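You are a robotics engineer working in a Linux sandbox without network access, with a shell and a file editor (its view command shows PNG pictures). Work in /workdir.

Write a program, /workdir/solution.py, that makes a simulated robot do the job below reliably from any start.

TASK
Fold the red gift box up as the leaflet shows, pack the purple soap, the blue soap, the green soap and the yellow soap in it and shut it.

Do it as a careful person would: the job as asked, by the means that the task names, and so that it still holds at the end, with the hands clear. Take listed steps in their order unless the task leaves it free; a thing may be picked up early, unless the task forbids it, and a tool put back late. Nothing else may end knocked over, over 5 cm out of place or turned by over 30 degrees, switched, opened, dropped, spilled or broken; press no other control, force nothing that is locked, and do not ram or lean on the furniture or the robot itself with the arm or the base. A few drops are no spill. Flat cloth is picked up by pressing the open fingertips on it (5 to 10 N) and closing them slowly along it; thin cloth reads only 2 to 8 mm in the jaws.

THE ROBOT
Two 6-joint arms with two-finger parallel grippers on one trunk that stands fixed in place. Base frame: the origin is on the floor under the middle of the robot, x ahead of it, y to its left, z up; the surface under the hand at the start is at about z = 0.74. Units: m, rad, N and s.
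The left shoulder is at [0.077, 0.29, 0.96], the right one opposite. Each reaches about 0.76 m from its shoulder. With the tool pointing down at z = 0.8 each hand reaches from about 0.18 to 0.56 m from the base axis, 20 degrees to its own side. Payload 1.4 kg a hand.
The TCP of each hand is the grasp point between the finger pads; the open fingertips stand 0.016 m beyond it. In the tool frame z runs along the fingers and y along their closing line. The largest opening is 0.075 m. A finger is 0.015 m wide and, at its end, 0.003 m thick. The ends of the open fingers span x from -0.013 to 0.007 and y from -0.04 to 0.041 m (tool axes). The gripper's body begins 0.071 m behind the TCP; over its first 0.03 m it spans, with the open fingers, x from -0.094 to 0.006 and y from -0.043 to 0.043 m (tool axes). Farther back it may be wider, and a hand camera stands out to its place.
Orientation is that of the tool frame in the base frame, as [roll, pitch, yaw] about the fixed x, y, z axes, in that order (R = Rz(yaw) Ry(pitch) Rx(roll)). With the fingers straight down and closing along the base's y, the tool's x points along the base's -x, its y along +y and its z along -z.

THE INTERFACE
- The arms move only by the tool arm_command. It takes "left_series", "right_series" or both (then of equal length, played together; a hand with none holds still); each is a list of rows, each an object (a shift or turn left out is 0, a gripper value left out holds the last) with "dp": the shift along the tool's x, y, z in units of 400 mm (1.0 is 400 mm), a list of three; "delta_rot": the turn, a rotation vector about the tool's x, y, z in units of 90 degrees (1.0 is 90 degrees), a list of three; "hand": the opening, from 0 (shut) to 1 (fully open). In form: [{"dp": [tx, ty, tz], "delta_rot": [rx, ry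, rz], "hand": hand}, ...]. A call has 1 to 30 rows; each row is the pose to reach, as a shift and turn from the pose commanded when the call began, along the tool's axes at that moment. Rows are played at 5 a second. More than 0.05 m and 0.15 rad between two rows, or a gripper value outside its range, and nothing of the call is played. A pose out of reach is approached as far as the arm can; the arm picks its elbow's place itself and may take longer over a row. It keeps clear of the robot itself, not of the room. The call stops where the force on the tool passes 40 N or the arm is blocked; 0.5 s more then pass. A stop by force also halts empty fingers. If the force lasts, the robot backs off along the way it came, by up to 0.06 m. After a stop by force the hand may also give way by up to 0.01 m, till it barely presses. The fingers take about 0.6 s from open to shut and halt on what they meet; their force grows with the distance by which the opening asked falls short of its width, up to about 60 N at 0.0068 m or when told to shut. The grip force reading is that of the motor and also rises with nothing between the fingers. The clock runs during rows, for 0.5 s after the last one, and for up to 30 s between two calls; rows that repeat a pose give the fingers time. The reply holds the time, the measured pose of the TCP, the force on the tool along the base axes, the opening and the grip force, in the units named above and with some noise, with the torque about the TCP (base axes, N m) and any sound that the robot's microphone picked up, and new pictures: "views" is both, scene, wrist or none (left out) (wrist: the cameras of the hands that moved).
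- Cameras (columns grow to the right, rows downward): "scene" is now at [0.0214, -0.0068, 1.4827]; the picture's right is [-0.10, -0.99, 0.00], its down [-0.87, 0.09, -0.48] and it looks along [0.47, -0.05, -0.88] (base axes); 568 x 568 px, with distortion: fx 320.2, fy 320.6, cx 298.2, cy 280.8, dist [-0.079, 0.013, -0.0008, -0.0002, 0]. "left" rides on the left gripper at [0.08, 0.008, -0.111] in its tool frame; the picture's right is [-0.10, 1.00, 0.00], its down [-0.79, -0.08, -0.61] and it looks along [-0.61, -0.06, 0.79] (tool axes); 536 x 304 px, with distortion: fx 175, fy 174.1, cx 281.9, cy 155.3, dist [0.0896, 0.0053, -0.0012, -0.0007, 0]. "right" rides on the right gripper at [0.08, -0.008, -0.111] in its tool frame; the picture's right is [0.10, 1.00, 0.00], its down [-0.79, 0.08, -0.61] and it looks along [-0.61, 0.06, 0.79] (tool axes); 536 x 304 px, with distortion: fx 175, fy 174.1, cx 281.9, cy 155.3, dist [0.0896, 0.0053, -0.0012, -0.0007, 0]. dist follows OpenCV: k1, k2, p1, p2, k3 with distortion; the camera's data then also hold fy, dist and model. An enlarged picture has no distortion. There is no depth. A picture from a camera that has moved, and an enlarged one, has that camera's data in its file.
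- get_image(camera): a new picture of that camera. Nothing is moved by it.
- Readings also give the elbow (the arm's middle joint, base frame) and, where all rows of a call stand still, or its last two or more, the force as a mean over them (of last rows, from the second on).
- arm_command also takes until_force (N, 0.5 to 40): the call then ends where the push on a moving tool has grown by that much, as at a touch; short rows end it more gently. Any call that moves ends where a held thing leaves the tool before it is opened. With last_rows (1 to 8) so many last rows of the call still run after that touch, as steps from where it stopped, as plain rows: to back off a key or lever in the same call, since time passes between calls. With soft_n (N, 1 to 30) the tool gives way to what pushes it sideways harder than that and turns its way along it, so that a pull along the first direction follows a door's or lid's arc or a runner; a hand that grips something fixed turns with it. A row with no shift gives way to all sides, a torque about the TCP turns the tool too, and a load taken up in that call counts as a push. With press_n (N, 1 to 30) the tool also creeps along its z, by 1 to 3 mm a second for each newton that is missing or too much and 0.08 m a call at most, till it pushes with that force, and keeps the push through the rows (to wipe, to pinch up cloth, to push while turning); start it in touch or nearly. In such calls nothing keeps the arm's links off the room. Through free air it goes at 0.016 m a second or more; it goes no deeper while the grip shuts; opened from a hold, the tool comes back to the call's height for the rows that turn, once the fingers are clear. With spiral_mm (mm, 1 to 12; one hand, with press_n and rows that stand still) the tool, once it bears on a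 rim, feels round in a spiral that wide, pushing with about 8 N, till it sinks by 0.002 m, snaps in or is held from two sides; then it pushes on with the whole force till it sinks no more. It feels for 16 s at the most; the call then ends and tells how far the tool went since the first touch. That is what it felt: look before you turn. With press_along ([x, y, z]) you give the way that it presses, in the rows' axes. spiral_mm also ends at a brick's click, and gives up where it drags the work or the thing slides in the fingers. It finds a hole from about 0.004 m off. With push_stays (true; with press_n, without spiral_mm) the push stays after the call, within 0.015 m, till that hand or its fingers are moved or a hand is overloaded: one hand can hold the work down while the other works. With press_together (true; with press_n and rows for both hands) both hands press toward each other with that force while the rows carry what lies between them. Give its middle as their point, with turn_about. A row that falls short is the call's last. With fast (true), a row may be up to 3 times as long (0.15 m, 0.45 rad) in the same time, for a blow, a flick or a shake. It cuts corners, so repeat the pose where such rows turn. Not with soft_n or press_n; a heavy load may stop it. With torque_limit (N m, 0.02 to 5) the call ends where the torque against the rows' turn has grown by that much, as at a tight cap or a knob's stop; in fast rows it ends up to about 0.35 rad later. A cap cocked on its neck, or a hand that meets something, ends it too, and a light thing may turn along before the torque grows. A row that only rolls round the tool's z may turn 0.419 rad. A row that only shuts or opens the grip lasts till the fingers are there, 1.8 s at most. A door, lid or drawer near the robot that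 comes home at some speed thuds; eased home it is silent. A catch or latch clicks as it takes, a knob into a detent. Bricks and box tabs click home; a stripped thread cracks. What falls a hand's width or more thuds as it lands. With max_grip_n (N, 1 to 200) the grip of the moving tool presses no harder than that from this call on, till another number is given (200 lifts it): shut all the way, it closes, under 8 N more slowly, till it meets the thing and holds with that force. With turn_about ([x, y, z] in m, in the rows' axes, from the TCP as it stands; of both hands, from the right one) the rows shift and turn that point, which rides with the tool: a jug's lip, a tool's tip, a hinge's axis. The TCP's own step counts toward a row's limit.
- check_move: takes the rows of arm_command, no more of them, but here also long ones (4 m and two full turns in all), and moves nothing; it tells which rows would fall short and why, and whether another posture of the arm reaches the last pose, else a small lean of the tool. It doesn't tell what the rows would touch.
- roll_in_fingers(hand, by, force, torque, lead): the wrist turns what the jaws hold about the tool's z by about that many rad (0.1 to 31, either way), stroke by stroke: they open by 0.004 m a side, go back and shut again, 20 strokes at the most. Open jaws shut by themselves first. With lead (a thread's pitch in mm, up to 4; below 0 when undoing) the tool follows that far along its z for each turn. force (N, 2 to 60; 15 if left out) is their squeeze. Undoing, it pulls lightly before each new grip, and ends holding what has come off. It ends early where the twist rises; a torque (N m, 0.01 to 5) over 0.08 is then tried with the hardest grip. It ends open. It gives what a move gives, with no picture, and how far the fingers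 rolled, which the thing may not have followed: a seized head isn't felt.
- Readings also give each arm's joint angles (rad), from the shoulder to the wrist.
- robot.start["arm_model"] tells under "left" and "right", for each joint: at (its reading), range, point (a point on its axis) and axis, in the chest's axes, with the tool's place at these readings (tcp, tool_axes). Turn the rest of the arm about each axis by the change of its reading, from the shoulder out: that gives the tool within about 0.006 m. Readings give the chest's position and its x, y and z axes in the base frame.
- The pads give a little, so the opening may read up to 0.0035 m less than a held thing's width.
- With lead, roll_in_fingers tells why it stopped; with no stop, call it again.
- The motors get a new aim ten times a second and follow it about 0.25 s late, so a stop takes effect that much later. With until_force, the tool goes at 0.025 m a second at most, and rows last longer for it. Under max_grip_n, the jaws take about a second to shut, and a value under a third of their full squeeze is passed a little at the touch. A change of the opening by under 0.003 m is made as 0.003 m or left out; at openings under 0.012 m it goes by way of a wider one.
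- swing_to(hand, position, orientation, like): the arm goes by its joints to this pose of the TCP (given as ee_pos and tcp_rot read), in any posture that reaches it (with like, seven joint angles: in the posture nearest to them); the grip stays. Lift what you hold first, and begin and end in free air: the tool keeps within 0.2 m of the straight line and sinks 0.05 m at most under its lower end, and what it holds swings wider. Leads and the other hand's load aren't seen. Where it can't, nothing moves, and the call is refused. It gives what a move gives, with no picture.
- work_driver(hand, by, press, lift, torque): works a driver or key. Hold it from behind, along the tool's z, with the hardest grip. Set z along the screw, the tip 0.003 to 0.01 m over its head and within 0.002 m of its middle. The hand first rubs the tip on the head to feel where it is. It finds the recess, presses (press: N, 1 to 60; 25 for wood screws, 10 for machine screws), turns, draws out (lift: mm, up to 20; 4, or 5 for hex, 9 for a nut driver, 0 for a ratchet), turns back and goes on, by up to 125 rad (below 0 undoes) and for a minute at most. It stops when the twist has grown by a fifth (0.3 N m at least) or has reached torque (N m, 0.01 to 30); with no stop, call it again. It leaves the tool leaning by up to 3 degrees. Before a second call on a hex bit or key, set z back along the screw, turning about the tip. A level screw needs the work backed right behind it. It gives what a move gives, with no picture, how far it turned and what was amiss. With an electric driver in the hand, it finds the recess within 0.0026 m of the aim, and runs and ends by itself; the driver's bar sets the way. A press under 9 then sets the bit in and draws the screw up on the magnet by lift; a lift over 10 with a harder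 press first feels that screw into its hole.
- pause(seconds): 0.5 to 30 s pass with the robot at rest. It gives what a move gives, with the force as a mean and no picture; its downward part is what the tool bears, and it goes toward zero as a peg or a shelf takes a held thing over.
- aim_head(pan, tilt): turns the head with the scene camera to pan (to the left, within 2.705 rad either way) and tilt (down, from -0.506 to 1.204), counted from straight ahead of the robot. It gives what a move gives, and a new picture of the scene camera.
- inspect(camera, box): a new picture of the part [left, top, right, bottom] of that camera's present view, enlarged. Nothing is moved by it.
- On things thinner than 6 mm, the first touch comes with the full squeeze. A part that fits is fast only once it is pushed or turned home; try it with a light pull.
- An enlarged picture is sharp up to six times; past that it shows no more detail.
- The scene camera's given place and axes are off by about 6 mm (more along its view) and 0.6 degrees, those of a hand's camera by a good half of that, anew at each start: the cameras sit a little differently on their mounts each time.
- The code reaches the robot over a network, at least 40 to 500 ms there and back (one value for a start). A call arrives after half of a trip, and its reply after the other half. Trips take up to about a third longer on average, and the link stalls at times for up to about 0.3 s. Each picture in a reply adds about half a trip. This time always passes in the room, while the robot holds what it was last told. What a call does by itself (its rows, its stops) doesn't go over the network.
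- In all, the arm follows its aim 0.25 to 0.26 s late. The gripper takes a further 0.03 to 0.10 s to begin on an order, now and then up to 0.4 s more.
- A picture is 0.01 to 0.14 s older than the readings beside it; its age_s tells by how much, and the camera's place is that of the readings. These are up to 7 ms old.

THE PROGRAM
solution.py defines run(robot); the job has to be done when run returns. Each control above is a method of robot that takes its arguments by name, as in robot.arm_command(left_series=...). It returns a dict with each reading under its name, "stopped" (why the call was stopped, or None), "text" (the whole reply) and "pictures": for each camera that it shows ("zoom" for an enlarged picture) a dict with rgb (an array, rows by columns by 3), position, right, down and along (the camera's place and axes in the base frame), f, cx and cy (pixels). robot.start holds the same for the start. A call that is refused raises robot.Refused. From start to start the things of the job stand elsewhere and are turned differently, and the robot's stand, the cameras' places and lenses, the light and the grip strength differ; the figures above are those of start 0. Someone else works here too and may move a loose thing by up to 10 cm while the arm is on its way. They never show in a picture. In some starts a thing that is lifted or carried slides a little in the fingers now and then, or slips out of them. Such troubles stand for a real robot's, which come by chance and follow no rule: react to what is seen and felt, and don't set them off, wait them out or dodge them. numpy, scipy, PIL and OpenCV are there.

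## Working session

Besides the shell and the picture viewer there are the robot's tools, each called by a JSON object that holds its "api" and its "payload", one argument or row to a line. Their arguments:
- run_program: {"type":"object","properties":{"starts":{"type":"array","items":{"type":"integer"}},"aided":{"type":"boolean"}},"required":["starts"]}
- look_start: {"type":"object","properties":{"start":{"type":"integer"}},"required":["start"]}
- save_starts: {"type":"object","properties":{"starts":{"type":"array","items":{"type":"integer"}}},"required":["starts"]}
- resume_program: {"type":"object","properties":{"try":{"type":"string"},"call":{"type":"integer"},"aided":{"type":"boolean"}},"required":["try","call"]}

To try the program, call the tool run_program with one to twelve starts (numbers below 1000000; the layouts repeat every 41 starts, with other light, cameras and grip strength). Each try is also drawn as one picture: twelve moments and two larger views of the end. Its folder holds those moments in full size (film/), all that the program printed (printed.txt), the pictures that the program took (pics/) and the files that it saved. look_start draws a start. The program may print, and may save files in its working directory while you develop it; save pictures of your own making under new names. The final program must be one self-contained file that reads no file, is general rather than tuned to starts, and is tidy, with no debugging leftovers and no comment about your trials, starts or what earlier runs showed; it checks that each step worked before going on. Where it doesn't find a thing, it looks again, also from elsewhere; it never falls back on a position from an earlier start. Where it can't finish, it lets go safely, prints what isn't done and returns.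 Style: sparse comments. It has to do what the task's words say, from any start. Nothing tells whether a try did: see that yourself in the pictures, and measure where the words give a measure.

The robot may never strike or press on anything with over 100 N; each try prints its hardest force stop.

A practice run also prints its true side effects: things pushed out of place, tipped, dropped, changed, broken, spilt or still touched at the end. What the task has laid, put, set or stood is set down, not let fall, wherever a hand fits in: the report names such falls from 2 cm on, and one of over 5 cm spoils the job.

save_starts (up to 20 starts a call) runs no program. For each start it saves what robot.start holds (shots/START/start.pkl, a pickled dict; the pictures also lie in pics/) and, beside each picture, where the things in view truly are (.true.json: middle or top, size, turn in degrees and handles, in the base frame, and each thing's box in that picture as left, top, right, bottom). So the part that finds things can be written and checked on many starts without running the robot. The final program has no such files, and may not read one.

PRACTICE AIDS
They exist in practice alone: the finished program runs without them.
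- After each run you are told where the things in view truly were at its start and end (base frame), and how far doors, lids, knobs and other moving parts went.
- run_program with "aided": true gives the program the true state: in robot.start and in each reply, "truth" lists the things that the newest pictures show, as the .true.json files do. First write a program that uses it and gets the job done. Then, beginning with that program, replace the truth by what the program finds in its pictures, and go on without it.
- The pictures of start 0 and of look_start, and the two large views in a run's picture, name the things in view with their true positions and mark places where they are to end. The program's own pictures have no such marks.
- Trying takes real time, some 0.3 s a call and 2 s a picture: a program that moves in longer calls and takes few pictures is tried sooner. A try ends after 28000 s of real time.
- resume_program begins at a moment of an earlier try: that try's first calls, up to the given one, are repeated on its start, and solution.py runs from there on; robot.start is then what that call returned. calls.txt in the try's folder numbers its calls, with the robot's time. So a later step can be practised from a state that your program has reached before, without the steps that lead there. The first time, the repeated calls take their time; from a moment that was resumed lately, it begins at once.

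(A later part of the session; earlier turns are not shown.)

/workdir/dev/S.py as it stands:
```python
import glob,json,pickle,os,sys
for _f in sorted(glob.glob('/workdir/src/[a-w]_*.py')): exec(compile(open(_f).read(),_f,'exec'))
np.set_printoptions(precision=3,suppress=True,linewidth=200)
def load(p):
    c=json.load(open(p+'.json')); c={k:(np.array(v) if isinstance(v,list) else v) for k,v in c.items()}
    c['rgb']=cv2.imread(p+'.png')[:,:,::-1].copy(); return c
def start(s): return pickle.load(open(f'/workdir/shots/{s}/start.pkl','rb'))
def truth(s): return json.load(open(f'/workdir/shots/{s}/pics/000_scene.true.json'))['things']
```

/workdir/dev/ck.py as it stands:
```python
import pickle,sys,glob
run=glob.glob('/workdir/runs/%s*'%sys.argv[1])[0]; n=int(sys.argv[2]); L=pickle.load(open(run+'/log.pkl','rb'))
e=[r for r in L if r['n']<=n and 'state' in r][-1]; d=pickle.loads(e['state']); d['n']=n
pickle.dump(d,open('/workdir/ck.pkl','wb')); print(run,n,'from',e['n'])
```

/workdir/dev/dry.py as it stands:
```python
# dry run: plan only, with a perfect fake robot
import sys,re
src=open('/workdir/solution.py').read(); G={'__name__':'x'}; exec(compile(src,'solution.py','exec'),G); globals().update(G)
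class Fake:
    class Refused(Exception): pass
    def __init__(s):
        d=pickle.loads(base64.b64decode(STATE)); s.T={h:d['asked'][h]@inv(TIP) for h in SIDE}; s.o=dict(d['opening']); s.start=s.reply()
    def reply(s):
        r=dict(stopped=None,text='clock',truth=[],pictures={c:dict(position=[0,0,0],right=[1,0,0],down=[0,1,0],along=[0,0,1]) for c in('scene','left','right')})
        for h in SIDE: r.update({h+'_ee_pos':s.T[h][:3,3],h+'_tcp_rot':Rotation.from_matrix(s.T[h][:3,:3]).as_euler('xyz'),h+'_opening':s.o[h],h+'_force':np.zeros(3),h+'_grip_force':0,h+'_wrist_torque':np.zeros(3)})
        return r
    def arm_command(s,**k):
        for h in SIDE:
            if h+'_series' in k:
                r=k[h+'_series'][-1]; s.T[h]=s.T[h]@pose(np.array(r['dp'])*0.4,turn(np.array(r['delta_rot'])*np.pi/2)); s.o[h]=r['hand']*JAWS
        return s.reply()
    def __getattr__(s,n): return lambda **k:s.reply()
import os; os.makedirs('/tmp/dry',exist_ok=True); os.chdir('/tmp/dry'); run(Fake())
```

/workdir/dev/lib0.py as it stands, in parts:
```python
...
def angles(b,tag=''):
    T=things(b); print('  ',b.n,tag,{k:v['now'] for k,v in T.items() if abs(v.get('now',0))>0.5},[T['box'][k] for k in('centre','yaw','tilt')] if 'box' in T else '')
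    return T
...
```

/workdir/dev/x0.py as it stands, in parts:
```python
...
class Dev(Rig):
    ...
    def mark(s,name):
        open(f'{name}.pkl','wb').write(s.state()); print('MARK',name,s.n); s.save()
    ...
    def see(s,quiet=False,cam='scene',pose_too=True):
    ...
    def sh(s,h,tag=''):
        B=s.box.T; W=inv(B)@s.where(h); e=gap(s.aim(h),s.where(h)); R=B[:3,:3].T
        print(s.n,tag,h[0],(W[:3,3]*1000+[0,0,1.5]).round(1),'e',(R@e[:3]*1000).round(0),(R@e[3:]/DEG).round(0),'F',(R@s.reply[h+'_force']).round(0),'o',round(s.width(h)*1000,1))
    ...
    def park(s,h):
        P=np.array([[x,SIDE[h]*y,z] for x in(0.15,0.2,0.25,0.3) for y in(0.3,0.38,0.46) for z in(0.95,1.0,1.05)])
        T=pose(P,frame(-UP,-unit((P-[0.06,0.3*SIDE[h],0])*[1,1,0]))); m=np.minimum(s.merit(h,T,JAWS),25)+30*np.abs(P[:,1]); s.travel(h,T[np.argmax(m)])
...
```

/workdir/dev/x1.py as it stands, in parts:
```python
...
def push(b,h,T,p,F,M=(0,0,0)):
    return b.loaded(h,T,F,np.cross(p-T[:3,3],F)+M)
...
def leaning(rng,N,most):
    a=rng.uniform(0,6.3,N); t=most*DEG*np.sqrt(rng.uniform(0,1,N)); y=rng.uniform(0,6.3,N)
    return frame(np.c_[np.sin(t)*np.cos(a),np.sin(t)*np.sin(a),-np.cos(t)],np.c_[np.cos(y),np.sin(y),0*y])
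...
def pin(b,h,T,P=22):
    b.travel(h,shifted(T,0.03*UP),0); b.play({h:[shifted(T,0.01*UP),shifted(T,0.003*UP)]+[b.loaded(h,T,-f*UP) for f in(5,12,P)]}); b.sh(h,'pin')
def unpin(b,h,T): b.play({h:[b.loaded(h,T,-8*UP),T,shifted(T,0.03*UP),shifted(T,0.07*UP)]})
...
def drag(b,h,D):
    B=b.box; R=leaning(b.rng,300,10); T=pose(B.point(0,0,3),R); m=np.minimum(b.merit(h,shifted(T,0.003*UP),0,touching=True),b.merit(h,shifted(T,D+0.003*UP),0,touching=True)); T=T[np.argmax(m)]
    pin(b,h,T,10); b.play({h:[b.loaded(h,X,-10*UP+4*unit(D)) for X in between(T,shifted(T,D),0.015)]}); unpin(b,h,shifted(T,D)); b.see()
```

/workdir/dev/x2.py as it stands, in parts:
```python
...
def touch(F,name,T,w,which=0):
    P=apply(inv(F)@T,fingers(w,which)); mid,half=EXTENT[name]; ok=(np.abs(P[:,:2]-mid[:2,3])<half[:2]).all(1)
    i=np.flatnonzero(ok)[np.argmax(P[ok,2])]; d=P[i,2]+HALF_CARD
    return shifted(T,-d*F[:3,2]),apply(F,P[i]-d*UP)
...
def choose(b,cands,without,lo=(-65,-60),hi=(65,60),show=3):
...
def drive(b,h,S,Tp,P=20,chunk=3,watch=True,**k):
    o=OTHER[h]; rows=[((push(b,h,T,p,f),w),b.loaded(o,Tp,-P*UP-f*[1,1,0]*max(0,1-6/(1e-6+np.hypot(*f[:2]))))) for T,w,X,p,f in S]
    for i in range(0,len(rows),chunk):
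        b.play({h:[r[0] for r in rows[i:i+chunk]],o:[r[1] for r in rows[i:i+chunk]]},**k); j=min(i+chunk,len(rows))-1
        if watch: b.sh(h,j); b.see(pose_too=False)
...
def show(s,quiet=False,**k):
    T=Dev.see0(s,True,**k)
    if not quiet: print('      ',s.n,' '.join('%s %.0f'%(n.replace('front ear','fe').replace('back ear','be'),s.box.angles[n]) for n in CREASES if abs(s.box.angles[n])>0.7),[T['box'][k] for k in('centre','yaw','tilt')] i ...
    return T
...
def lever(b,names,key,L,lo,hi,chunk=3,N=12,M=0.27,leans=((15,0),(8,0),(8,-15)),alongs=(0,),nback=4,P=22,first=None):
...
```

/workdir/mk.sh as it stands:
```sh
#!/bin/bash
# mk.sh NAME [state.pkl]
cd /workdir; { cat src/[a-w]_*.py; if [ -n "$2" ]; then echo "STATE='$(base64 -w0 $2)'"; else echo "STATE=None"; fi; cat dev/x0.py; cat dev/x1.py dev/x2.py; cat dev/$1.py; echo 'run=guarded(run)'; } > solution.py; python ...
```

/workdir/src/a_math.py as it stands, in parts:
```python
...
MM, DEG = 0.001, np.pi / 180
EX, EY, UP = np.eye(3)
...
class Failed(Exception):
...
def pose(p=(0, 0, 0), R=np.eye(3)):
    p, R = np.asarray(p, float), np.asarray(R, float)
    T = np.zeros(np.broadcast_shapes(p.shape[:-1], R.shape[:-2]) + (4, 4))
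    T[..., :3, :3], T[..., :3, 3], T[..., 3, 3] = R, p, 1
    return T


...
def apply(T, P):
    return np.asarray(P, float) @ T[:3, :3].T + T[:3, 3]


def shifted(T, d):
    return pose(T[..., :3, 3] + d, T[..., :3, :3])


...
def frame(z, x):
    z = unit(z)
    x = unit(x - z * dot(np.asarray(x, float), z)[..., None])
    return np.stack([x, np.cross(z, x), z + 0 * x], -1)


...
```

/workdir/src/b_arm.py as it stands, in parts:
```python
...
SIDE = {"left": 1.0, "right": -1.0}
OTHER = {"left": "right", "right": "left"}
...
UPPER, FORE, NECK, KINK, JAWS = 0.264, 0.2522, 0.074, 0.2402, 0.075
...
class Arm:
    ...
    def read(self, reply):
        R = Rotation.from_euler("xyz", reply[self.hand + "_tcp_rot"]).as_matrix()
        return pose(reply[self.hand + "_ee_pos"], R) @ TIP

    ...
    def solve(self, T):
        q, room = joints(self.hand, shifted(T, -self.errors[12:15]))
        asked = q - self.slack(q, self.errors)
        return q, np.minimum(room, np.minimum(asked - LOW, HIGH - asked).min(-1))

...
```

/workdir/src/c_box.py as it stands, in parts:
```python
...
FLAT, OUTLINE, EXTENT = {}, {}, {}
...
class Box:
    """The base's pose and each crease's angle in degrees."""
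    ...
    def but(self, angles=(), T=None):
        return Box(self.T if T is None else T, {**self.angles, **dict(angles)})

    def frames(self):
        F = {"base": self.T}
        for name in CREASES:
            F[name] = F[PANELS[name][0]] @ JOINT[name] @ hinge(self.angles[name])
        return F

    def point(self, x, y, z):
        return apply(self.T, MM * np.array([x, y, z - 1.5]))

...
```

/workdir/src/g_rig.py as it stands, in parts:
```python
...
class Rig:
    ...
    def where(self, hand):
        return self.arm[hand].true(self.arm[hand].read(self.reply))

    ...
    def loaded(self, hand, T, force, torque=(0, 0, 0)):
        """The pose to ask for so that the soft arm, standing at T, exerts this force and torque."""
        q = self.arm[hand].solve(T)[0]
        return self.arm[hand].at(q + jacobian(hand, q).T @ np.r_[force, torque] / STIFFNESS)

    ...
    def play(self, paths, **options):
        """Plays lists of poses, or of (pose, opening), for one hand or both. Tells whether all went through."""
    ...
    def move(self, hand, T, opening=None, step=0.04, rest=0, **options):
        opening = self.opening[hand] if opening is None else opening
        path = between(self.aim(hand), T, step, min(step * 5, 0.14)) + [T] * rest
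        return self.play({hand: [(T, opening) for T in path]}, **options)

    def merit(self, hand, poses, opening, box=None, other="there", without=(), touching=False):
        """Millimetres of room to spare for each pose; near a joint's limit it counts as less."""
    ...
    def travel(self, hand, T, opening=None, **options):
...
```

```bash
cd /workdir; cat > dev/t17.py <<'E'
exec(open('/workdir/dev/S.py').read())
import glob
run=glob.glob('/workdir/runs/%s*'%sys.argv[1])[0]; L=pickle.load(open(run+'/log.pkl','rb'))
for r in L:
    if int(sys.argv[2])<=r['n']<=int(sys.argv[3]):
        if r['name']=='get_image' and 'state' in r:
            B=Box(np.eye(4),pickle.loads(r['state'])['box'][1]); F=B.frames()['inner']; print(r['n'],[B.angles[n] for n in('front','rim','inner')],'crease',(F[1:3,3]*1000).round(1),'tab',(apply(F,[0.0476,0,0])[1:]*1000).round(1))
        elif 'click' in r['text'] or 'sound' in r['text']: print(r['n'],[l for l in r['text'].split('\n') if 'sound' in l or 'click' in l])
E
python dev/t17.py 044 184 203; ls runs/044_start26/pics | tail -5; ls pics
```

```text
185 [90.7, 61.6, 46.6] crease [-79.9  51.3] tab [-34.9  35.8]
187 [87.0, 82.0, 47.1] crease [-82.3  49.3] tab [-43.9  21.3]
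189 [87.9, 87.0, 59.6] crease [-81.5  48.7] tab [-53.8   9.9]
191 [88.6, 94.1, 57.7] crease [-80.9  47.8] tab [-57.4   6.4]
193 [90.3, 85.9, 75.6] crease [-79.5  48.6] tab [-64.6   3.3]
195 [90.3, 72.7, 97.4] crease [-79.7  50.1] tab [-71.8   3.2]
197 [90.0, 70.4, 109.7] crease [-80.1  50.4] tab [-80.2   2.8]
199 [89.8, 69.6, 108.6] crease [-80.3  50.5] tab [-78.6   2.9]
203 [51.1, 50.0, 63.3] crease [-115.4   44.1] tab [-69.5  56.9]
239_scene.png
241_scene.json
241_scene.png
245_scene.json
245_scene.png
m.png
```

```bash
cd /workdir; cat >> dev/x2.py <<'E'
def tab(b,tag=''):
    b.see(quiet=True,pose_too=False); A=b.box.angles; F=Box(np.eye(4),A).frames()['inner']; print('   ',b.n,tag,[A[n] for n in('front','rim','inner')],'tab',(apply(F,[0.0476,0,0])[1:]*1000).round(1))
E
cat > dev/p11.py <<'E'
def run(robot):
    b=Dev(robot); h='left'; o='right'; B=b.box; R=b.where(h)[:3,:3]; T=pose(B.point(0,-83.2,16),R); tab(b)
    b.play({h:[(b.loaded(h,T,-6*UP),0)]*10},max_grip_n=9); b.sh(h,'shut %.0f'%b.reply[h+'_grip_force']); tab(b)
    b.play({h:[(b.loaded(h,shifted(T,-0.004*UP),-12*UP),0)]*3}); b.sh(h,'down %.0f'%b.reply[h+'_grip_force']); tab(b)
    b.play({h:[(b.loaded(h,shifted(T,-0.007*UP),-12*UP),0)]*3}); b.sh(h,'down %.0f'%b.reply[h+'_grip_force']); tab(b)
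    b.play({h:[(T,0.02)]*3},max_grip_n=200); b.sh(h,'open'); tab(b)
    T=pose(B.point(0,-81.5,54),R); b.play({h:[shifted(T,0.008*UP)]+[(shifted(T,0.008*UP),0)]*3}); b.sh(h,'over'); tab(b)
    for f in(8,16,24): b.play({h:[b.loaded(h,T,-f*UP)]*2}); b.sh(h,f); tab(b)
    b.play({h:[T,shifted(T,0.05*UP)]}); tab(b); b.park(h); unpin(b,o,shifted(b.where(o),0.003*UP)); b.park(o); tab(b); b.see(); b.mark('end')
E
python dev/ck.py 044 195; ./mk.sh p11 ck.pkl
```

```text
/workdir/runs/044_start26 195 from 195
```

{"api": "resume_program", "payload": {
  "try": "044_start26",
  "call": 195,
  "aided": true
}}

```text
start 26: the program ran to its end; ended at 413 s after 24 calls; force stops 0; side effects: none; picture: runs/045_start26/film.png
truly, at the start (base frame, m): red gift box middle [0.345, 0.168, 0.741], turned 169.0 degrees; soap middle [0.288, 0.456, 0.75], turned -57.0 degrees; red gift box inside top [0.345, 0.166, 0.743], turned 169.0 degrees; soap middle [0.395, 0.471, 0.75], turned 144.0 degrees; soap middle [0.395, 0.575, 0.75], turned -58.0 degrees; soap middle [0.527, 0.494, 0.75], turned -169.0 degrees; red gift box back wall middle [0.325, 0.059, 0.741], turned to -0.0 degrees (shut 90.0, open 0.0); red gift box lid middle [0.305, -0.045, 0.741], turned to 0.0 degrees (shut 90.0, open 0.0); red gift box right back ear middle [0.211, 0.081, 0.741], turned to 0.0 degrees (shut 90.0, open 0.0); red gift box right lid wing middle [0.201, -0.028, 0.741], turned to 0.0 degrees (shut 90.0, open 0.0); red gift box left lid wing middle [0.408, -0.068, 0.741], turned to 0.0 degrees (shut 90.0, open 0.0); red gift box lid flap middle [0.286, -0.144, 0.741], turned to 0.0 degrees (shut 90.0, open 0.0); red gift box right side middle [0.231, 0.189, 0.741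], turned to 0.0 degrees (shut 90.0, open 0.0); red gift box left back ear middle [0.438, 0.038, 0.741], turned to 0.0 degrees (shut 90.0, open 0.0); red gift box left side middle [0.459, 0.146, 0.741], turned to 0.0 degrees (shut 90.0, open 0.0); red gift box front wall middle [0.366, 0.276, 0.741], turned to -0.0 degrees (shut 90.0, open 0.0)
truly, at the end (base frame, m): red gift box middle [0.326, 0.058, 0.741], turned 170.0 degrees; soap middle [0.288, 0.456, 0.75], turned -57.0 degrees; red gift box inside top [0.326, 0.056, 0.743], turned 170.0 degrees; soap middle [0.395, 0.471, 0.75], turned 144.0 degrees; soap middle [0.395, 0.575, 0.75], turned -58.0 degrees; soap middle [0.527, 0.494, 0.75], turned -169.0 degrees; red gift box lid flap middle [0.272, -0.255, 0.742], turned to 0.0 degrees (shut 90.0, open 0.0); red gift box wall top middle [0.34, 0.14, 0.79], turned to 85.2 degrees (shut 90.0, open 0.0); red gift box lid middle [0.289, -0.155, 0.742], turned to -0.0 degrees (shut 90.0, open 0.0); red gift box front wall middle [0.341, 0.143, 0.766], turned to 89.4 degrees (shut 90.0, open 0.0); red gift box right lid wing middle [0.185, -0.141, 0.742], turned to 0.0 degrees (shut 90.0, open 0.0); red gift box inner wall middle [0.34, 0.136, 0.766], turned to 93.9 degrees (shut 90.0, open 0.0); red gift box left lid wing middle [0.393, -0.177, 0.742], turned to 0.0 degrees (shut 90.0, open 0.0); red gift box left front ear middle [0.402, 0.129, 0.766], turned to 89.6 degrees (shut 90.0, open 0.0); red gift box right side middle [0.236, 0.073, 0.766], turned to 89.8 degrees (shut 90.0, open 0.0)
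truly, parts that move: red gift box back wall turns from 90 (shut) to 0 (open) degrees: -0 at the start, -0 to 0.2 on the way, 0 at the end; red gift box lid turns from 90 (shut) to 0 (open) degrees: 0 at the start, -0.2 to 0 on the way, -0 at the end; red gift box right back ear turns from 90 (shut) to 0 (open) degrees: 0 at the start, -39.5 to 0 on the way, -39.5 at the end; red gift box right lid wing turns from 90 (shut) to 0 (open) degrees: 0 at the start, 0 to 0 on the way, 0 at the end; red gift box left lid wing turns from 90 (shut) to 0 (open) degrees: 0 at the start, 0 to 0 on the way, 0 at the end; red gift box lid flap turns from 90 (shut) to 0 (open) degrees: 0 at the start, 0 to 0 on the way, 0 at the end; red gift box right side turns from 90 (shut) to 0 (open) degrees: 0 at the start, 0 to 89.9 on the way, 89.8 at the end; red gift box left back ear turns from 90 (shut) to 0 (open) degrees: 0 at the start, -32.8 to 0 on the way, -32.7 at the end
    196  [90.0, 70.2, 109.9] tab [-80.2   2.8]
  ! 197 heard: click, click
197 shut 11 l [  2.4 -85.3  17.7] e [-6.  0.  5.] [ 0.  1. -1.] F [ 2. -1. 17.] o 9.4
    198  [89.6, 80.1, 100.3] tab [-80.1   1.7]
199 down 11 l [  2.7 -85.7  11.6] e [-13.   3.   6.] [ 1.  3. -1.] F [ 1.  1. 17.] o 9.4
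    200  [89.6, 82.2, 98.3] tab [-80.2   1.5]
201 down 11 l [  2.8 -85.1   9.6] e [-13.   3.   7.] [ 1.  3. -1.] F [ 0. -0. 17.] o 9.4
    202  [89.6, 82.2, 98.3] tab [-80.2   1.5]
203 open l [ -0.4 -83.4  14.9] e [-1. -0. -1.] [-0. -0. -0.] F [-0. -1. -0.] o 20.2
    204  [89.5, 81.6, 97.4] tab [-79.    1.6]
205 over l [ -0.6 -82.   60.6] e [-1. -0. -1.] [0. 0. 0.] F [ 1. -1. -1.] o 0.0
    206  [89.5, 81.6, 97.4] tab [-79.    1.6]
207 8 l [  6.4 -84.1  51.9] e [-4.  1.  3.] [ 0.  1. -0.] F [-2. -1. 12.] o 0.0
    208  [89.5, 81.7, 97.4] tab [-79.    1.6]
209 16 l [  7.1 -84.5  51. ] e [-14.   4.   6.] [1. 3. 0.] F [-0.  0. 17.] o 0.0
    210  [89.6, 82.6, 96.5] tab [-79.    1.4]
211 24 l [ 10.2 -85.1  49.2] e [-22.   7.   8.] [1. 5. 0.] F [ 0. -1. 23.] o 0.0
    212  [89.6, 85.3, 93.8] tab [-79.    1.1]
    214  [89.4, 85.2, 93.9] tab [-79.    1.2]
    218  [89.4, 85.2, 93.9] tab [-79.    1.2]
       219 front 89 rim 85 inner 94 side+ 90 fe+ 90 be+ -40 side- 89 fe- 90 be- -33 [[0.326, 0.058, 0.741], 170.0, 0] 
MARK end 219
```

```bash
cd /workdir
cat >> dev/x2.py <<'E'
def back_ear(b,name,goal=150,M=0.07,r=44):
    B=b.box; a0=B.angles[name]; C=[]; states=[]; A=np.linspace(a0,goal,15); up=np.sign(B.frames()[name][:3,1]@UP)
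    for a in A: X=B.but({name:a}); states.append((X,X.frames()[name],M*min(1,(a-a0)/20)))
    for R in leaning(b.rng,80,35):
        S=[]
        for X,F,m in states:
            T,p=touch(F,name,pose(apply(F,[r*MM,up*6*MM,0]),R),0); S.append((T,0,X,p,m/(r*MM)*F[:3,2]))
        C+=[(10*(-R[2,2]-1),h,np.round(R[:,2],1).tolist(),S) for h in SIDE]
    h,S,Tp=choose(b,C,[name]); o=OTHER[h]; b.park(h); pin(b,o,Tp,12); T0=shifted(S[0][0],-0.008*states[0][1][:3,2])
    b.travel(h,shifted(T0,0.04*UP),0); b.move(h,T0,step=0.015,rest=1)
    drive(b,h,S,Tp,P=12,chunk=15)
    b.play({h:[S[-2][0],S[-3][0],S[-4][0],shifted(S[-5][0],0.015*UP),shifted(S[-6][0],0.05*UP)]}); b.park(h); unpin(b,o,Tp); b.park(o); b.see()
def lidflap(b,name,goal=165):
    def key(B):
        a0=B.angles[name]; return [(a,) for a in [a0+a for a in(0,2,5,9,14,20,27,35)]+[a for a in(45,58,72,86,100,114,127,140,152,165,175) if a0+40<a<=goal]]
    lo,hi=((-70,208),(70,252)) if name!='flap' else((-22,140),(22,220)); al=0 if name=='flap' else 14*np.sign(FLAT[name][1,1])
    lever(b,[name],key,38.8 if name=='flap' else 40,lo,hi,N=14,M=0.27,nback=7,leans=((15,0),(8,0),(3,-10)),first=10,alongs=(al,),chunk=4)
E
cat > dev/p11.py <<'E'
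def run(robot):
    b=Dev(robot); D=np.array([0.045,0.03,0]); drag(b,'left',D); b.park('left')
    if not b.truth: b.box.T=shifted(b.box.T,0.9*D)
    for n in('back ear+','back ear-'): back_ear(b,n)
    b.mark('ears'); D=np.array([0.03,0.17,0]); drag(b,'left',D); b.park('left')
    if not b.truth: b.box.T=shifted(b.box.T,0.9*D)
    for n in('wing+','wing-','flap'): lidflap(b,n); b.mark(n)
E
python dev/ck.py 045 219; ./mk.sh p11 ck.pkl;  python dev/dry.py | grep -v "^      " | cut -c1-200 | grep -v "e \["
```

```text
/workdir/runs/045_start26 219 from 219
[(np.float64(0.9), np.float64(3.6), 'right', [-0.2, 0.2, -1.0]), (np.float64(0.8), np.float64(3.6), 'right', [0.1, -0.2, -1.0]), (np.float64(-1.7), np.float64(6.0), 'right', [0.1, 0.4, -0.9])]
[(np.float64(14.7), np.float64(16.9), 'right', [0.2, 0.2, -1.0]), (np.float64(14.7), -9, 'left', [0.2, 0.0, -1.0])]
MARK ears 249
[(16.6, np.float64(2.1), 'right', (1, 8, 0, 0, np.float64(14.0))), (np.float64(17.9), np.float64(2.0), 'right', (1, 15, 0, 0, np.float64(14.0))), (np.float64(0.6), np.float64(12.7), 'left', (-1, 3, -1
MARK wing+ 294
[(np.float64(6.3), np.float64(11.1), 'left', (1, 3, -10, 0, np.float64(-14.0))), (-6.0, np.float64(16.4), 'left', (-1, 15, 0, 0, np.float64(-14.0))), (-7.4, np.float64(12.7), 'left', (1, 8, 0, 0, np.f
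MARK wing- 333
[(18.0, np.float64(21.2), 'right', (-1, 15, 0, 0, 0))]
MARK flap 372
```

{"api": "resume_program", "payload": {
  "try": "045_start26",
  "call": 219,
  "aided": true
}}

```text
start 26: the program ran to its end; ended at 572 s after 70 calls; force stops 0; side effects: gift box lid is still touched; picture: runs/046_start26/film.png
truly, at the start (base frame, m): red gift box middle [0.345, 0.168, 0.741], turned 169.0 degrees; soap middle [0.288, 0.456, 0.75], turned -57.0 degrees; red gift box inside top [0.345, 0.166, 0.743], turned 169.0 degrees; soap middle [0.395, 0.471, 0.75], turned 144.0 degrees; soap middle [0.395, 0.575, 0.75], turned -58.0 degrees; soap middle [0.527, 0.494, 0.75], turned -169.0 degrees; red gift box back wall middle [0.325, 0.059, 0.741], turned to -0.0 degrees (shut 90.0, open 0.0); red gift box lid middle [0.305, -0.045, 0.741], turned to 0.0 degrees (shut 90.0, open 0.0); red gift box right back ear middle [0.211, 0.081, 0.741], turned to 0.0 degrees (shut 90.0, open 0.0); red gift box right lid wing middle [0.201, -0.028, 0.741], turned to 0.0 degrees (shut 90.0, open 0.0); red gift box left lid wing middle [0.408, -0.068, 0.741], turned to 0.0 degrees (shut 90.0, open 0.0); red gift box lid flap middle [0.286, -0.144, 0.741], turned to 0.0 degrees (shut 90.0, open 0.0); red gift box right side middle [0.231, 0.189, 0.741], turned to 0.0 degrees (shut 90.0, open 0.0); red gift box left back ear middle [0.438, 0.038, 0.741], turned to 0.0 degrees (shut 90.0, open 0.0); red gift box left side middle [0.459, 0.146, 0.741], turned to 0.0 degrees (shut 90.0, open 0.0); red gift box front wall middle [0.366, 0.276, 0.741], turned to -0.0 degrees (shut 90.0, open 0.0)
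truly, at the end (base frame, m): red gift box middle [0.37, 0.214, 0.742], turned 170.0 degrees; soap middle [0.288, 0.456, 0.75], turned -57.0 degrees; red gift box inside top [0.37, 0.212, 0.743], turned 170.0 degrees; soap middle [0.395, 0.471, 0.75], turned 144.0 degrees; soap middle [0.395, 0.575, 0.75], turned -58.0 degrees; soap middle [0.527, 0.494, 0.75], turned -169.0 degrees; red gift box left lid wing middle [0.436, -0.021, 0.742], turned to 1.4 degrees (shut 90.0, open 0.0); red gift box lid middle [0.333, 0.001, 0.741], turned to 0.1 degrees (shut 90.0, open 0.0); red gift box right lid wing middle [0.228, 0.016, 0.742], turned to 0.5 degrees (shut 90.0, open 0.0); red gift box left back ear middle [0.419, 0.115, 0.766], turned to 77.7 degrees (shut 90.0, open 0.0); red gift box back wall middle [0.351, 0.105, 0.741], turned to -0.1 degrees (shut 90.0, open 0.0); red gift box lid flap middle [0.316, -0.099, 0.742], turned to 0.5 degrees (shut 90.0, open 0.0); red gift box right back ear middle [0.291, 0.139, 0.766], turned to 80.4 degrees (shut 90.0, open 0.0); red gift box left side middle [0.461, 0.198, 0.766], turned to 88.9 degrees (shut 90.0, open 0.0); red gift box right side middle [0.28, 0.229, 0.766], turned to 89.7 degrees (shut 90.0, open 0.0); gift box leaflet middle [0.64, 0.125, 0.875], turned -90.0 degrees
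truly, parts that move: red gift box back wall turns from 90 (shut) to 0 (open) degrees: -0 at the start, -1.3 to 0.1 on the way, -0.1 at the end; red gift box lid turns from 90 (shut) to 0 (open) degrees: 0 at the start, -0.1 to 1.1 on the way, 0.1 at the end; red gift box right back ear turns from 90 (shut) to 0 (open) degrees: 0 at the start, -39.5 to 153.2 on the way, 80.4 at the end; red gift box right lid wing turns from 90 (shut) to 0 (open) degrees: 0 at the start, 0 to 9.9 on the way, 0.5 at the end; red gift box left lid wing turns from 90 (shut) to 0 (open) degrees: 0 at the start, 0 to 2.7 on the way, 1.4 at the end; red gift box lid flap turns from 90 (shut) to 0 (open) degrees: 0 at the start, 0 to 0.5 on the way, 0.5 at the end; red gift box right side turns from 90 (shut) to 0 (open) degrees: 0 at the start, 0 to 89.9 on the way, 89.7 at the end; red gift box left back ear turns from 90 (shut) to 0 (open) degrees: 0 at the start, -32.7 to 148.2 on the way, 77.7 at the end
ner 94 side+ 90 fe+ 90 be+ 80 wing+ 10 side- 89 fe- 90 be- 78 wing- 2 [[0.386, 0.209, 0.745], 169.0, 2] 
       264 front 89 rim 85 inner 94 back -1 side+ 90 fe+ 90 be+ 80 side- 89 fe- 90 be- 78 wing- 2 [[0.386, 0.21, 0.742], 169.0, 0] 
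265 in r [109.9 230.1   3.5] e [2. 1. 6.] [ 0. -0. -0.] F [-0. -3. 12.] o 50.0
266 8 r [ 92.9 230.7  21.7] e [ 38.   8. -10.] [  1. -10.  -1.] F [12.  0. -2.] o 51.2
       267 front 89 rim 85 inner 94 side+ 90 fe+ 90 be+ 80 wing+ 10 side- 89 fe- 90 be- 78 wing- 2 [[0.384, 0.209, 0.745], 170.0, 2] 
       269 front 89 rim 85 inner 94 back -1 lid 1 side+ 90 fe+ 90 be+ 80 side- 89 fe- 90 be- 78 wing- 2 [[0.384, 0.209, 0.742], 170.0, 0] 
270 in r [108.1 229.6   3.4] e [0. 1. 6.] [ 0. -0. -0.] F [ 1.  2. 13.] o 50.0
271 8 r [ 91.7 230.3  21.5] e [ 37.   7. -10.] [  1. -10.  -1.] F [12.  1. -3.] o 51.2
       272 front 89 rim 85 inner 94 back -1 side+ 90 fe+ 90 be+ 80 wing+ 9 side- 89 fe- 90 be- 78 wing- 3 [[0.383, 0.208, 0.746], 171.0, 3] 
       274 front 89 rim 85 inner 94 side+ 90 fe+ 90 be+ 80 side- 89 fe- 90 be- 78 wing- 2 [[0.383, 0.208, 0.742], 171.0, 0] 
275 in r [109.3 228.9   3.4] e [1. 0. 5.] [ 0. -0.  0.] F [ 2.  3. 11.] o 50.0
276 8 r [ 91.2 228.1  22.3] e [ 36.   5. -10.] [  0. -10.  -1.] F [10. -5. -3.] o 51.0
       277 front 89 rim 85 inner 94 side+ 90 fe+ 90 be+ 80 wing+ 9 side- 89 fe- 90 be- 78 wing- 3 [[0.382, 0.208, 0.746], 171.0, 3] 
       279 front 89 rim 85 inner 94 side+ 90 fe+ 90 be+ 80 side- 89 fe- 90 be- 78 wing- 2 [[0.382, 0.208, 0.742], 171.0, 0] 
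280 8 r [ 55. 223.  32.] e [ 0. -0.  0.] [ 0.  0. -0.] F [ 1.  2. -0.] o 50.0
       281 front 89 rim 85 inner 94 side+ 90 fe+ 90 be+ 80 side- 89 fe- 90 be- 78 wing- 2 [[0.37, 0.214, 0.742], 170.0, 0] 
282 3 r [ 61.2 225.1  34.7] e [-0. -1.  0.] [-0. -0. -0.] F [ 0. -2. -2.] o 33.0
       283 front 89 rim 85 inner 94 side+ 90 fe+ 90 be+ 80 side- 89 fe- 90 be- 78 wing- 2 [[0.37, 0.214, 0.742], 170.0, 0] 
284 7 r [ 29.6 221.8  26.5] e [-1. -0.  1.] [-0.  0. -0.] F [1. 4. 0.] o 29.9
       285 front 89 rim 85 inner 94 side+ 90 fe+ 90 be+ 80 side- 89 fe- 90 be- 78 wing- 2 [[0.37, 0.214, 0.742], 170.0, 0] 
286 10 r [ 47.4 227.3   4.6] e [-0. -1.  1.] [-0.  0. -0.] F [1. 4. 1.] o 29.9
       287 front 89 rim 85 inner 94 side+ 90 fe+ 90 be+ 80 side- 89 fe- 90 be- 78 wing- 2 [[0.37, 0.214, 0.742], 170.0, 0] 
  ! 289 right hand out of reach, approached as far as the arm can: row 2 (row 2: the arm would meet the other arm; short by 0.008 m and 0.0 rad)
FAILED cut
```

```bash
cd /workdir; cut -c1-170 runs/046_start26/printed.txt | sed 's/front 89.*side- 89 fe- 90//; s/np.float64//g' | head -60
```

```text
221 pin l [1.1 0.4 0.6] e [-2. -4.  4.] [-1.  1. -0.] F [-1.  0.  7.] o 0.0
       224  be- -33 [[0.365, 0.082, 0.741], 167.0, 0] 
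[((0.8), (6.9), 'right', [0.1, -0.2, -1.0]), ((0.7), (5.9), 'right', [-0.2, 0.2, -1.0]), ((-3.7), (5.5), 'righ
228 pin l [-49.1 -37.6   2.6] e [4. 2. 7.] [ 1. -1.  1.] F [3. 0. 9.] o 0.0
231 14 r [64.1 51.2 32.9] e [1. 3. 0.] [1. 0. 0.] F [ 0.  3. -0.] o 0.0
       232  be- -33 [[0.365, 0.082, 0.741], 167.0, 0] 
       237  be- -33 [[0.365, 0.082, 0.741], 167.0, 0] 
[((14.7), (16.6), 'right', [0.2, 0.2, -1.0]), ((14.7), -9, 'left', [0.2, 0.0, -1.0])]
240 pin l [ 18.8 -29.    4. ] e [-21.   7.  11.] [ 1.  5. -1.] F [ 1. -0. 15.] o 0.0
243 14 r [-62.1  50.4  34.4] e [2. 3. 0.] [ 0. -0.  0.] F [2. 5. 1.] o 0.0
       244  be- 148 [[0.365, 0.082, 0.741], 167.0, 0] 
       249  be- 148 [[0.366, 0.082, 0.742], 167.0, 0] 
MARK ears 249
251 pin l [-0.9 -3.8  0.7] e [0. 1. 4.] [ 1. -0. -0.] F [-2.  0.  8.] o 0.0
       254  be- 78 [[0.388, 0.21, 0.741], 168.0, 0] 
[((14.2), (6.9), 'right', (1, 8, 0, 0, (14.0))), ((5.8), (3.5), 'right', (1, 15, 0, 0, (14.0))), (15.6, -9, 'r
258 pin l [-71.5 202.6  -1.8] e [ 7. 18. 23.] [ 7. -3.  0.] F [ 3.  1. 19.] o 0.0
260 in r [108.6 229.5   4. ] e [0. 1. 5.] [0. 0. 0.] F [ 0. -3.  9.] o 50.0
261 8 r [ 94.2 231.2  21.6] e [ 39.   8. -11.] [  1. -10.  -2.] F [11. -1. -3.] o 51.0
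       262  be- 78 wing- 2 [[0.386, 0.209, 0.745], 169.0, 2] 
       264  be- 78 wing- 2 [[0.386, 0.21, 0.742], 169.0, 0] 
265 in r [109.9 230.1   3.5] e [2. 1. 6.] [ 0. -0. -0.] F [-0. -3. 12.] o 50.0
266 8 r [ 92.9 230.7  21.7] e [ 38.   8. -10.] [  1. -10.  -1.] F [12.  0. -2.] o 51.2
       267  be- 78 wing- 2 [[0.384, 0.209, 0.745], 170.0, 2] 
       269  be- 78 wing- 2 [[0.384, 0.209, 0.742], 170.0, 0] 
270 in r [108.1 229.6   3.4] e [0. 1. 6.] [ 0. -0. -0.] F [ 1.  2. 13.] o 50.0
271 8 r [ 91.7 230.3  21.5] e [ 37.   7. -10.] [  1. -10.  -1.] F [12.  1. -3.] o 51.2
       272  be- 78 wing- 3 [[0.383, 0.208, 0.746], 171.0, 3] 
       274  be- 78 wing- 2 [[0.383, 0.208, 0.742], 171.0, 0] 
275 in r [109.3 228.9   3.4] e [1. 0. 5.] [ 0. -0.  0.] F [ 2.  3. 11.] o 50.0
276 8 r [ 91.2 228.1  22.3] e [ 36.   5. -10.] [  0. -10.  -1.] F [10. -5. -3.] o 51.0
       277  be- 78 wing- 3 [[0.382, 0.208, 0.746], 171.0, 3] 
       279  be- 78 wing- 2 [[0.382, 0.208, 0.742], 171.0, 0] 
280 8 r [ 55. 223.  32.] e [ 0. -0.  0.] [ 0.  0. -0.] F [ 1.  2. -0.] o 50.0
       281  be- 78 wing- 2 [[0.37, 0.214, 0.742], 170.0, 0] 
282 3 r [ 61.2 225.1  34.7] e [-0. -1.  0.] [-0. -0. -0.] F [ 0. -2. -2.] o 33.0
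       283  be- 78 wing- 2 [[0.37, 0.214, 0.742], 170.0, 0] 
284 7 r [ 29.6 221.8  26.5] e [-1. -0.  1.] [-0.  0. -0.] F [1. 4. 0.] o 29.9
       285  be- 78 wing- 2 [[0.37, 0.214, 0.742], 170.0, 0] 
286 10 r [ 47.4 227.3   4.6] e [-0. -1.  1.] [-0.  0. -0.] F [1. 4. 1.] o 29.9
       287  be- 78 wing- 2 [[0.37, 0.214, 0.742], 170.0, 0] 
  ! 289 right hand out of reach, approached as far as the arm can: row 2 (row 2: the arm would meet the other arm; short by 0.008 m and 0.0 rad)
FAILED cut
```

```bash
cd /workdir; cat >> dev/x2.py <<'E'
def solo_steps(B,name,L,k,along,most,goal,P=22,M=0.28,room=67):
    a0=B.angles[name]; F0=B.but({name:0}).frames()[name]; o,ax,u=F0[:3,0],F0[:3,1],F0[:3,2]; S=[]
    def edge(a): a=a*DEG; return np.array([L*np.cos(a)+1.5*np.sin(a),L*np.sin(a)-1.5*np.cos(a)-1.5])
    D=min(room-edge(a0)[0],L+4); d=edge(a0)[1]+0*3; foot=apply(F0,[-D*MM,along*MM,1.5*MM]); l=0; stuck=True
    if a0<4: goal=26
    A=[a0+x for x in(0,3,7,12,18,25) if a0+x<=goal]+list(np.arange(a0+35,goal+4,10))
    for a in A:
        v=edge(a)+[D,0]; want=(np.arctan2(v[1],v[0])-np.arcsin(max(d,0)/np.hypot(*v)))/DEG
        if stuck and a-want>58: stuck=False
        if stuck and want>most: break
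        l=want if stuck else min(most,max(l,min(want,a-60)))
        if not stuck and a>90+l+5 and D<L: break
        c=o*np.cos(l*DEG)+u*np.sin(l*DEG); z=o*np.sin(l*DEG)-u*np.cos(l*DEG); X=B.but({name:a}); F=X.frames()[name]
        if a<90+l: w=v@[np.cos(l*DEG),np.sin(l*DEG)]; p=apply(F,[L*MM,along*MM,-1.5*MM])
        else: w=((F[:3,3]-foot)@F[:3,2]/MM-1.5)/(c@F[:3,2]); p=foot+c*w*MM
        r=np.linalg.norm(np.cross(p-F[:3,3],ax)); f=M/r*min(1,(a-a0)/14)*F[:3,2]-np.interp(a,[40,80],[11,2])*F[:3,0]
        T=pose(foot+c*w*MM/2+u*3*MM*max(0,np.sin(l*DEG)),frame(z,k*ax)); S.append((T,w*MM,X,foot,-P*UP,np.cross(p-foot,f),l))
    return S
def solo(b,name,L,goal,al=0,watch=True):
    for i in range(6):
        B=b.box; a0=B.angles[name]
        if a0>0.58*(goal-12)-5: break
        C=[]
        for h in SIDE:
            for k in(1,-1):
                for most in(45,35,25):
                    S=solo_steps(B,name,L,k,al,most,goal); m=min(min(b.merit(h,s[0][None],s[1],box=s[2],touching=True,without=[name])[0],b.arm[h].solve(push(b,h,s[0],s[3],s[4],s[5]))[1]*80) for s in S[::2]+S[-1:]); C.append((min(m,6)+most/20,h,k,most,S))
        m,h,k,most,S=max(C,key=lambda c:c[0]); print(name,a0,round(m,1),h,k,most,'to',S[-1][2].angles[name],'w',round(S[0][1]*1000),round(S[-1][1]*1000))
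        if m<0: raise Failed('no plan')
        T,w,X,foot,f,t,l=S[0]; c=np.cross(B.frames()[name][:3,1],UP); T0=shifted(T,0.004*c); high=L*MM*np.sin(a0*DEG)+0.015
        if i==0: b.travel(h,shifted(T0,high*UP),JAWS)
        else: b.play({h:[(shifted(T0,high*UP),JAWS)]})
        mid=foot+0.35*(T0[:3,3]-foot)
        b.play({h:[shifted(T0,0.008*UP),shifted(T0,0.003*UP)]+[push(b,h,T0,mid,-x*UP) for x in(6,14,22)]}); dz=(b.where(h)-T0)[2,3]; b.sh(h,'down %.1f'%(dz*1000))
        rows=[(push(b,h,shifted(T,dz*UP),mid,f),w-0.004)]*4
        rows+=[(push(b,h,shifted(s[0],dz*UP),s[3],s[4],s[5]),max(0,s[1]-0.004)) for s in S[1:]]
        for j in range(0,len(rows),4 if watch else 30):
            b.play({h:rows[j:j+(4 if watch else 30)]}); s=S[max(0,min(j,len(S)-1))]; b.sh(h,'a %.0f l %.0f w %.0f g %.0f'%(s[2].angles[name],s[6],s[1]*1000,b.reply[h+'_grip_force'])); b.see(quiet=True,pose_too=False); print('       ',b.box.angles[name])
        top=b.box.angles[name]; back=[s for s in S[::-1] if s[2].angles[name]>0.58*(top-12)-3] or S[-1:]
        b.play({h:[(push(b,h,s[0],s[3],0.6*s[4]),min(JAWS,s[1]+0.002)) for s in back[::2]]+[(shifted(back[-1][0],0.004*UP),JAWS),shifted(back[-1][0],0.03*UP),shifted(T0,0.055*UP)]}); b.see()
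        if not b.truth: b.box.angles[name]=0.58*(S[-1][2].angles[name]-12)
    b.park(h)
E
sed -i "s/' '.join('%s %.0f'%(n.replace('front ear','fe').replace('back ear','be'),s.box.angles\[n\]) for n in CREASES if abs(s.box.angles\[n\])>0.7)/' '.join('%s %.0f'%(n.replace('front ear','fe').replace('back ear','be'),s.box.angles[n]) for n in CREASES if abs(s.box.angles[n])>0.7 and not(s.box.angles['rim']>80 and n[:4] in('fron','rim','inne','side')))/" dev/x2.py
cat > dev/p11.py <<'E'
def run(robot):
    b=Dev(robot); b.park('left')
    for n in('wing+','wing-','flap'): solo(b,n,38.8 if n=='flap' else 40,165,0 if n=='flap' else 14*np.sign(FLAT[n][1,1])); b.mark(n)
E
python dev/ck.py 046 254; ./mk.sh p11 ck.pkl;  python dev/dry.py | grep -v "^      " | cut -c1-200 | grep -v "e \["
```

```text
/workdir/runs/046_start26 254 from 254
wing+ 0.0 8.2 right 1 45 to 25.0 w 67 65
wing+ 7.539999999999999 8.2 right 1 45 to 72.53999999999999 w 67 54
wing+ 35.11319999999999 8.2 right 1 45 to 120.11319999999999 w 67 31
wing+ 62.70565599999999 8.2 right 1 45 to 167.70565599999998 w 64 29
MARK wing+ 304
wing- 0.0 8.2 left 1 45 to 25.0 w 67 65
wing- 7.539999999999999 8.2 left 1 45 to 72.53999999999999 w 67 54
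wing- 35.11319999999999 8.2 left 1 45 to 120.11319999999999 w 67 31
wing- 62.70565599999999 8.2 left 1 45 to 167.70565599999998 w 64 29
MARK wing- 353
flap 0.0 8.2 left -1 45 to 25.0 w 67 65
flap 7.539999999999999 8.2 left -1 45 to 82.53999999999999 w 67 51
flap 40.91319999999999 8.2 left -1 45 to 115.91319999999999 w 67 34
flap 60.26965599999999 8.2 left -1 45 to 165.269656 w 63 29
MARK flap 402solution.py:1177: RuntimeWarning: invalid value encountered in arcsin
  v=edge(a)+[D,0]; want=(np.arctan2(v[1],v[0])-np.arcsin(max(d,0)/np.hypot(*v)))/DEG
```

```bash
cd /workdir; ls; wc -l src/*.py dev/x*.py dev/p11.py; cat dev/p11.py; cat mk.sh
```

```text
__pycache__
ck.pkl
dev
mk.sh
pics
runs
shots
solution.py
src
start0
   81 src/a_math.py
  130 src/b_arm.py
   79 src/c_box.py
   87 src/d_room.py
   50 src/e_camera.py
  196 src/f_see.py
  121 src/g_rig.py
   85 dev/x0.py
  104 dev/x1.py
  277 dev/x2.py
    3 dev/p11.py
 1213 total
def run(robot):
    b=Dev(robot); b.park('left')
    for n in('wing+','wing-','flap'): solo(b,n,38.8 if n=='flap' else 40,165,0 if n=='flap' else 14*np.sign(FLAT[n][1,1])); b.mark(n)
#!/bin/bash
# mk.sh NAME [state.pkl]
cd /workdir; { cat src/[a-w]_*.py; if [ -n "$2" ]; then echo "STATE='$(base64 -w0 $2)'"; else echo "STATE=None"; fi; cat dev/x0.py; cat dev/x1.py dev/x2.py; cat dev/$1.py; echo 'run=guarded(run)'; } > solution.py; python -m py_compile solution.py
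```

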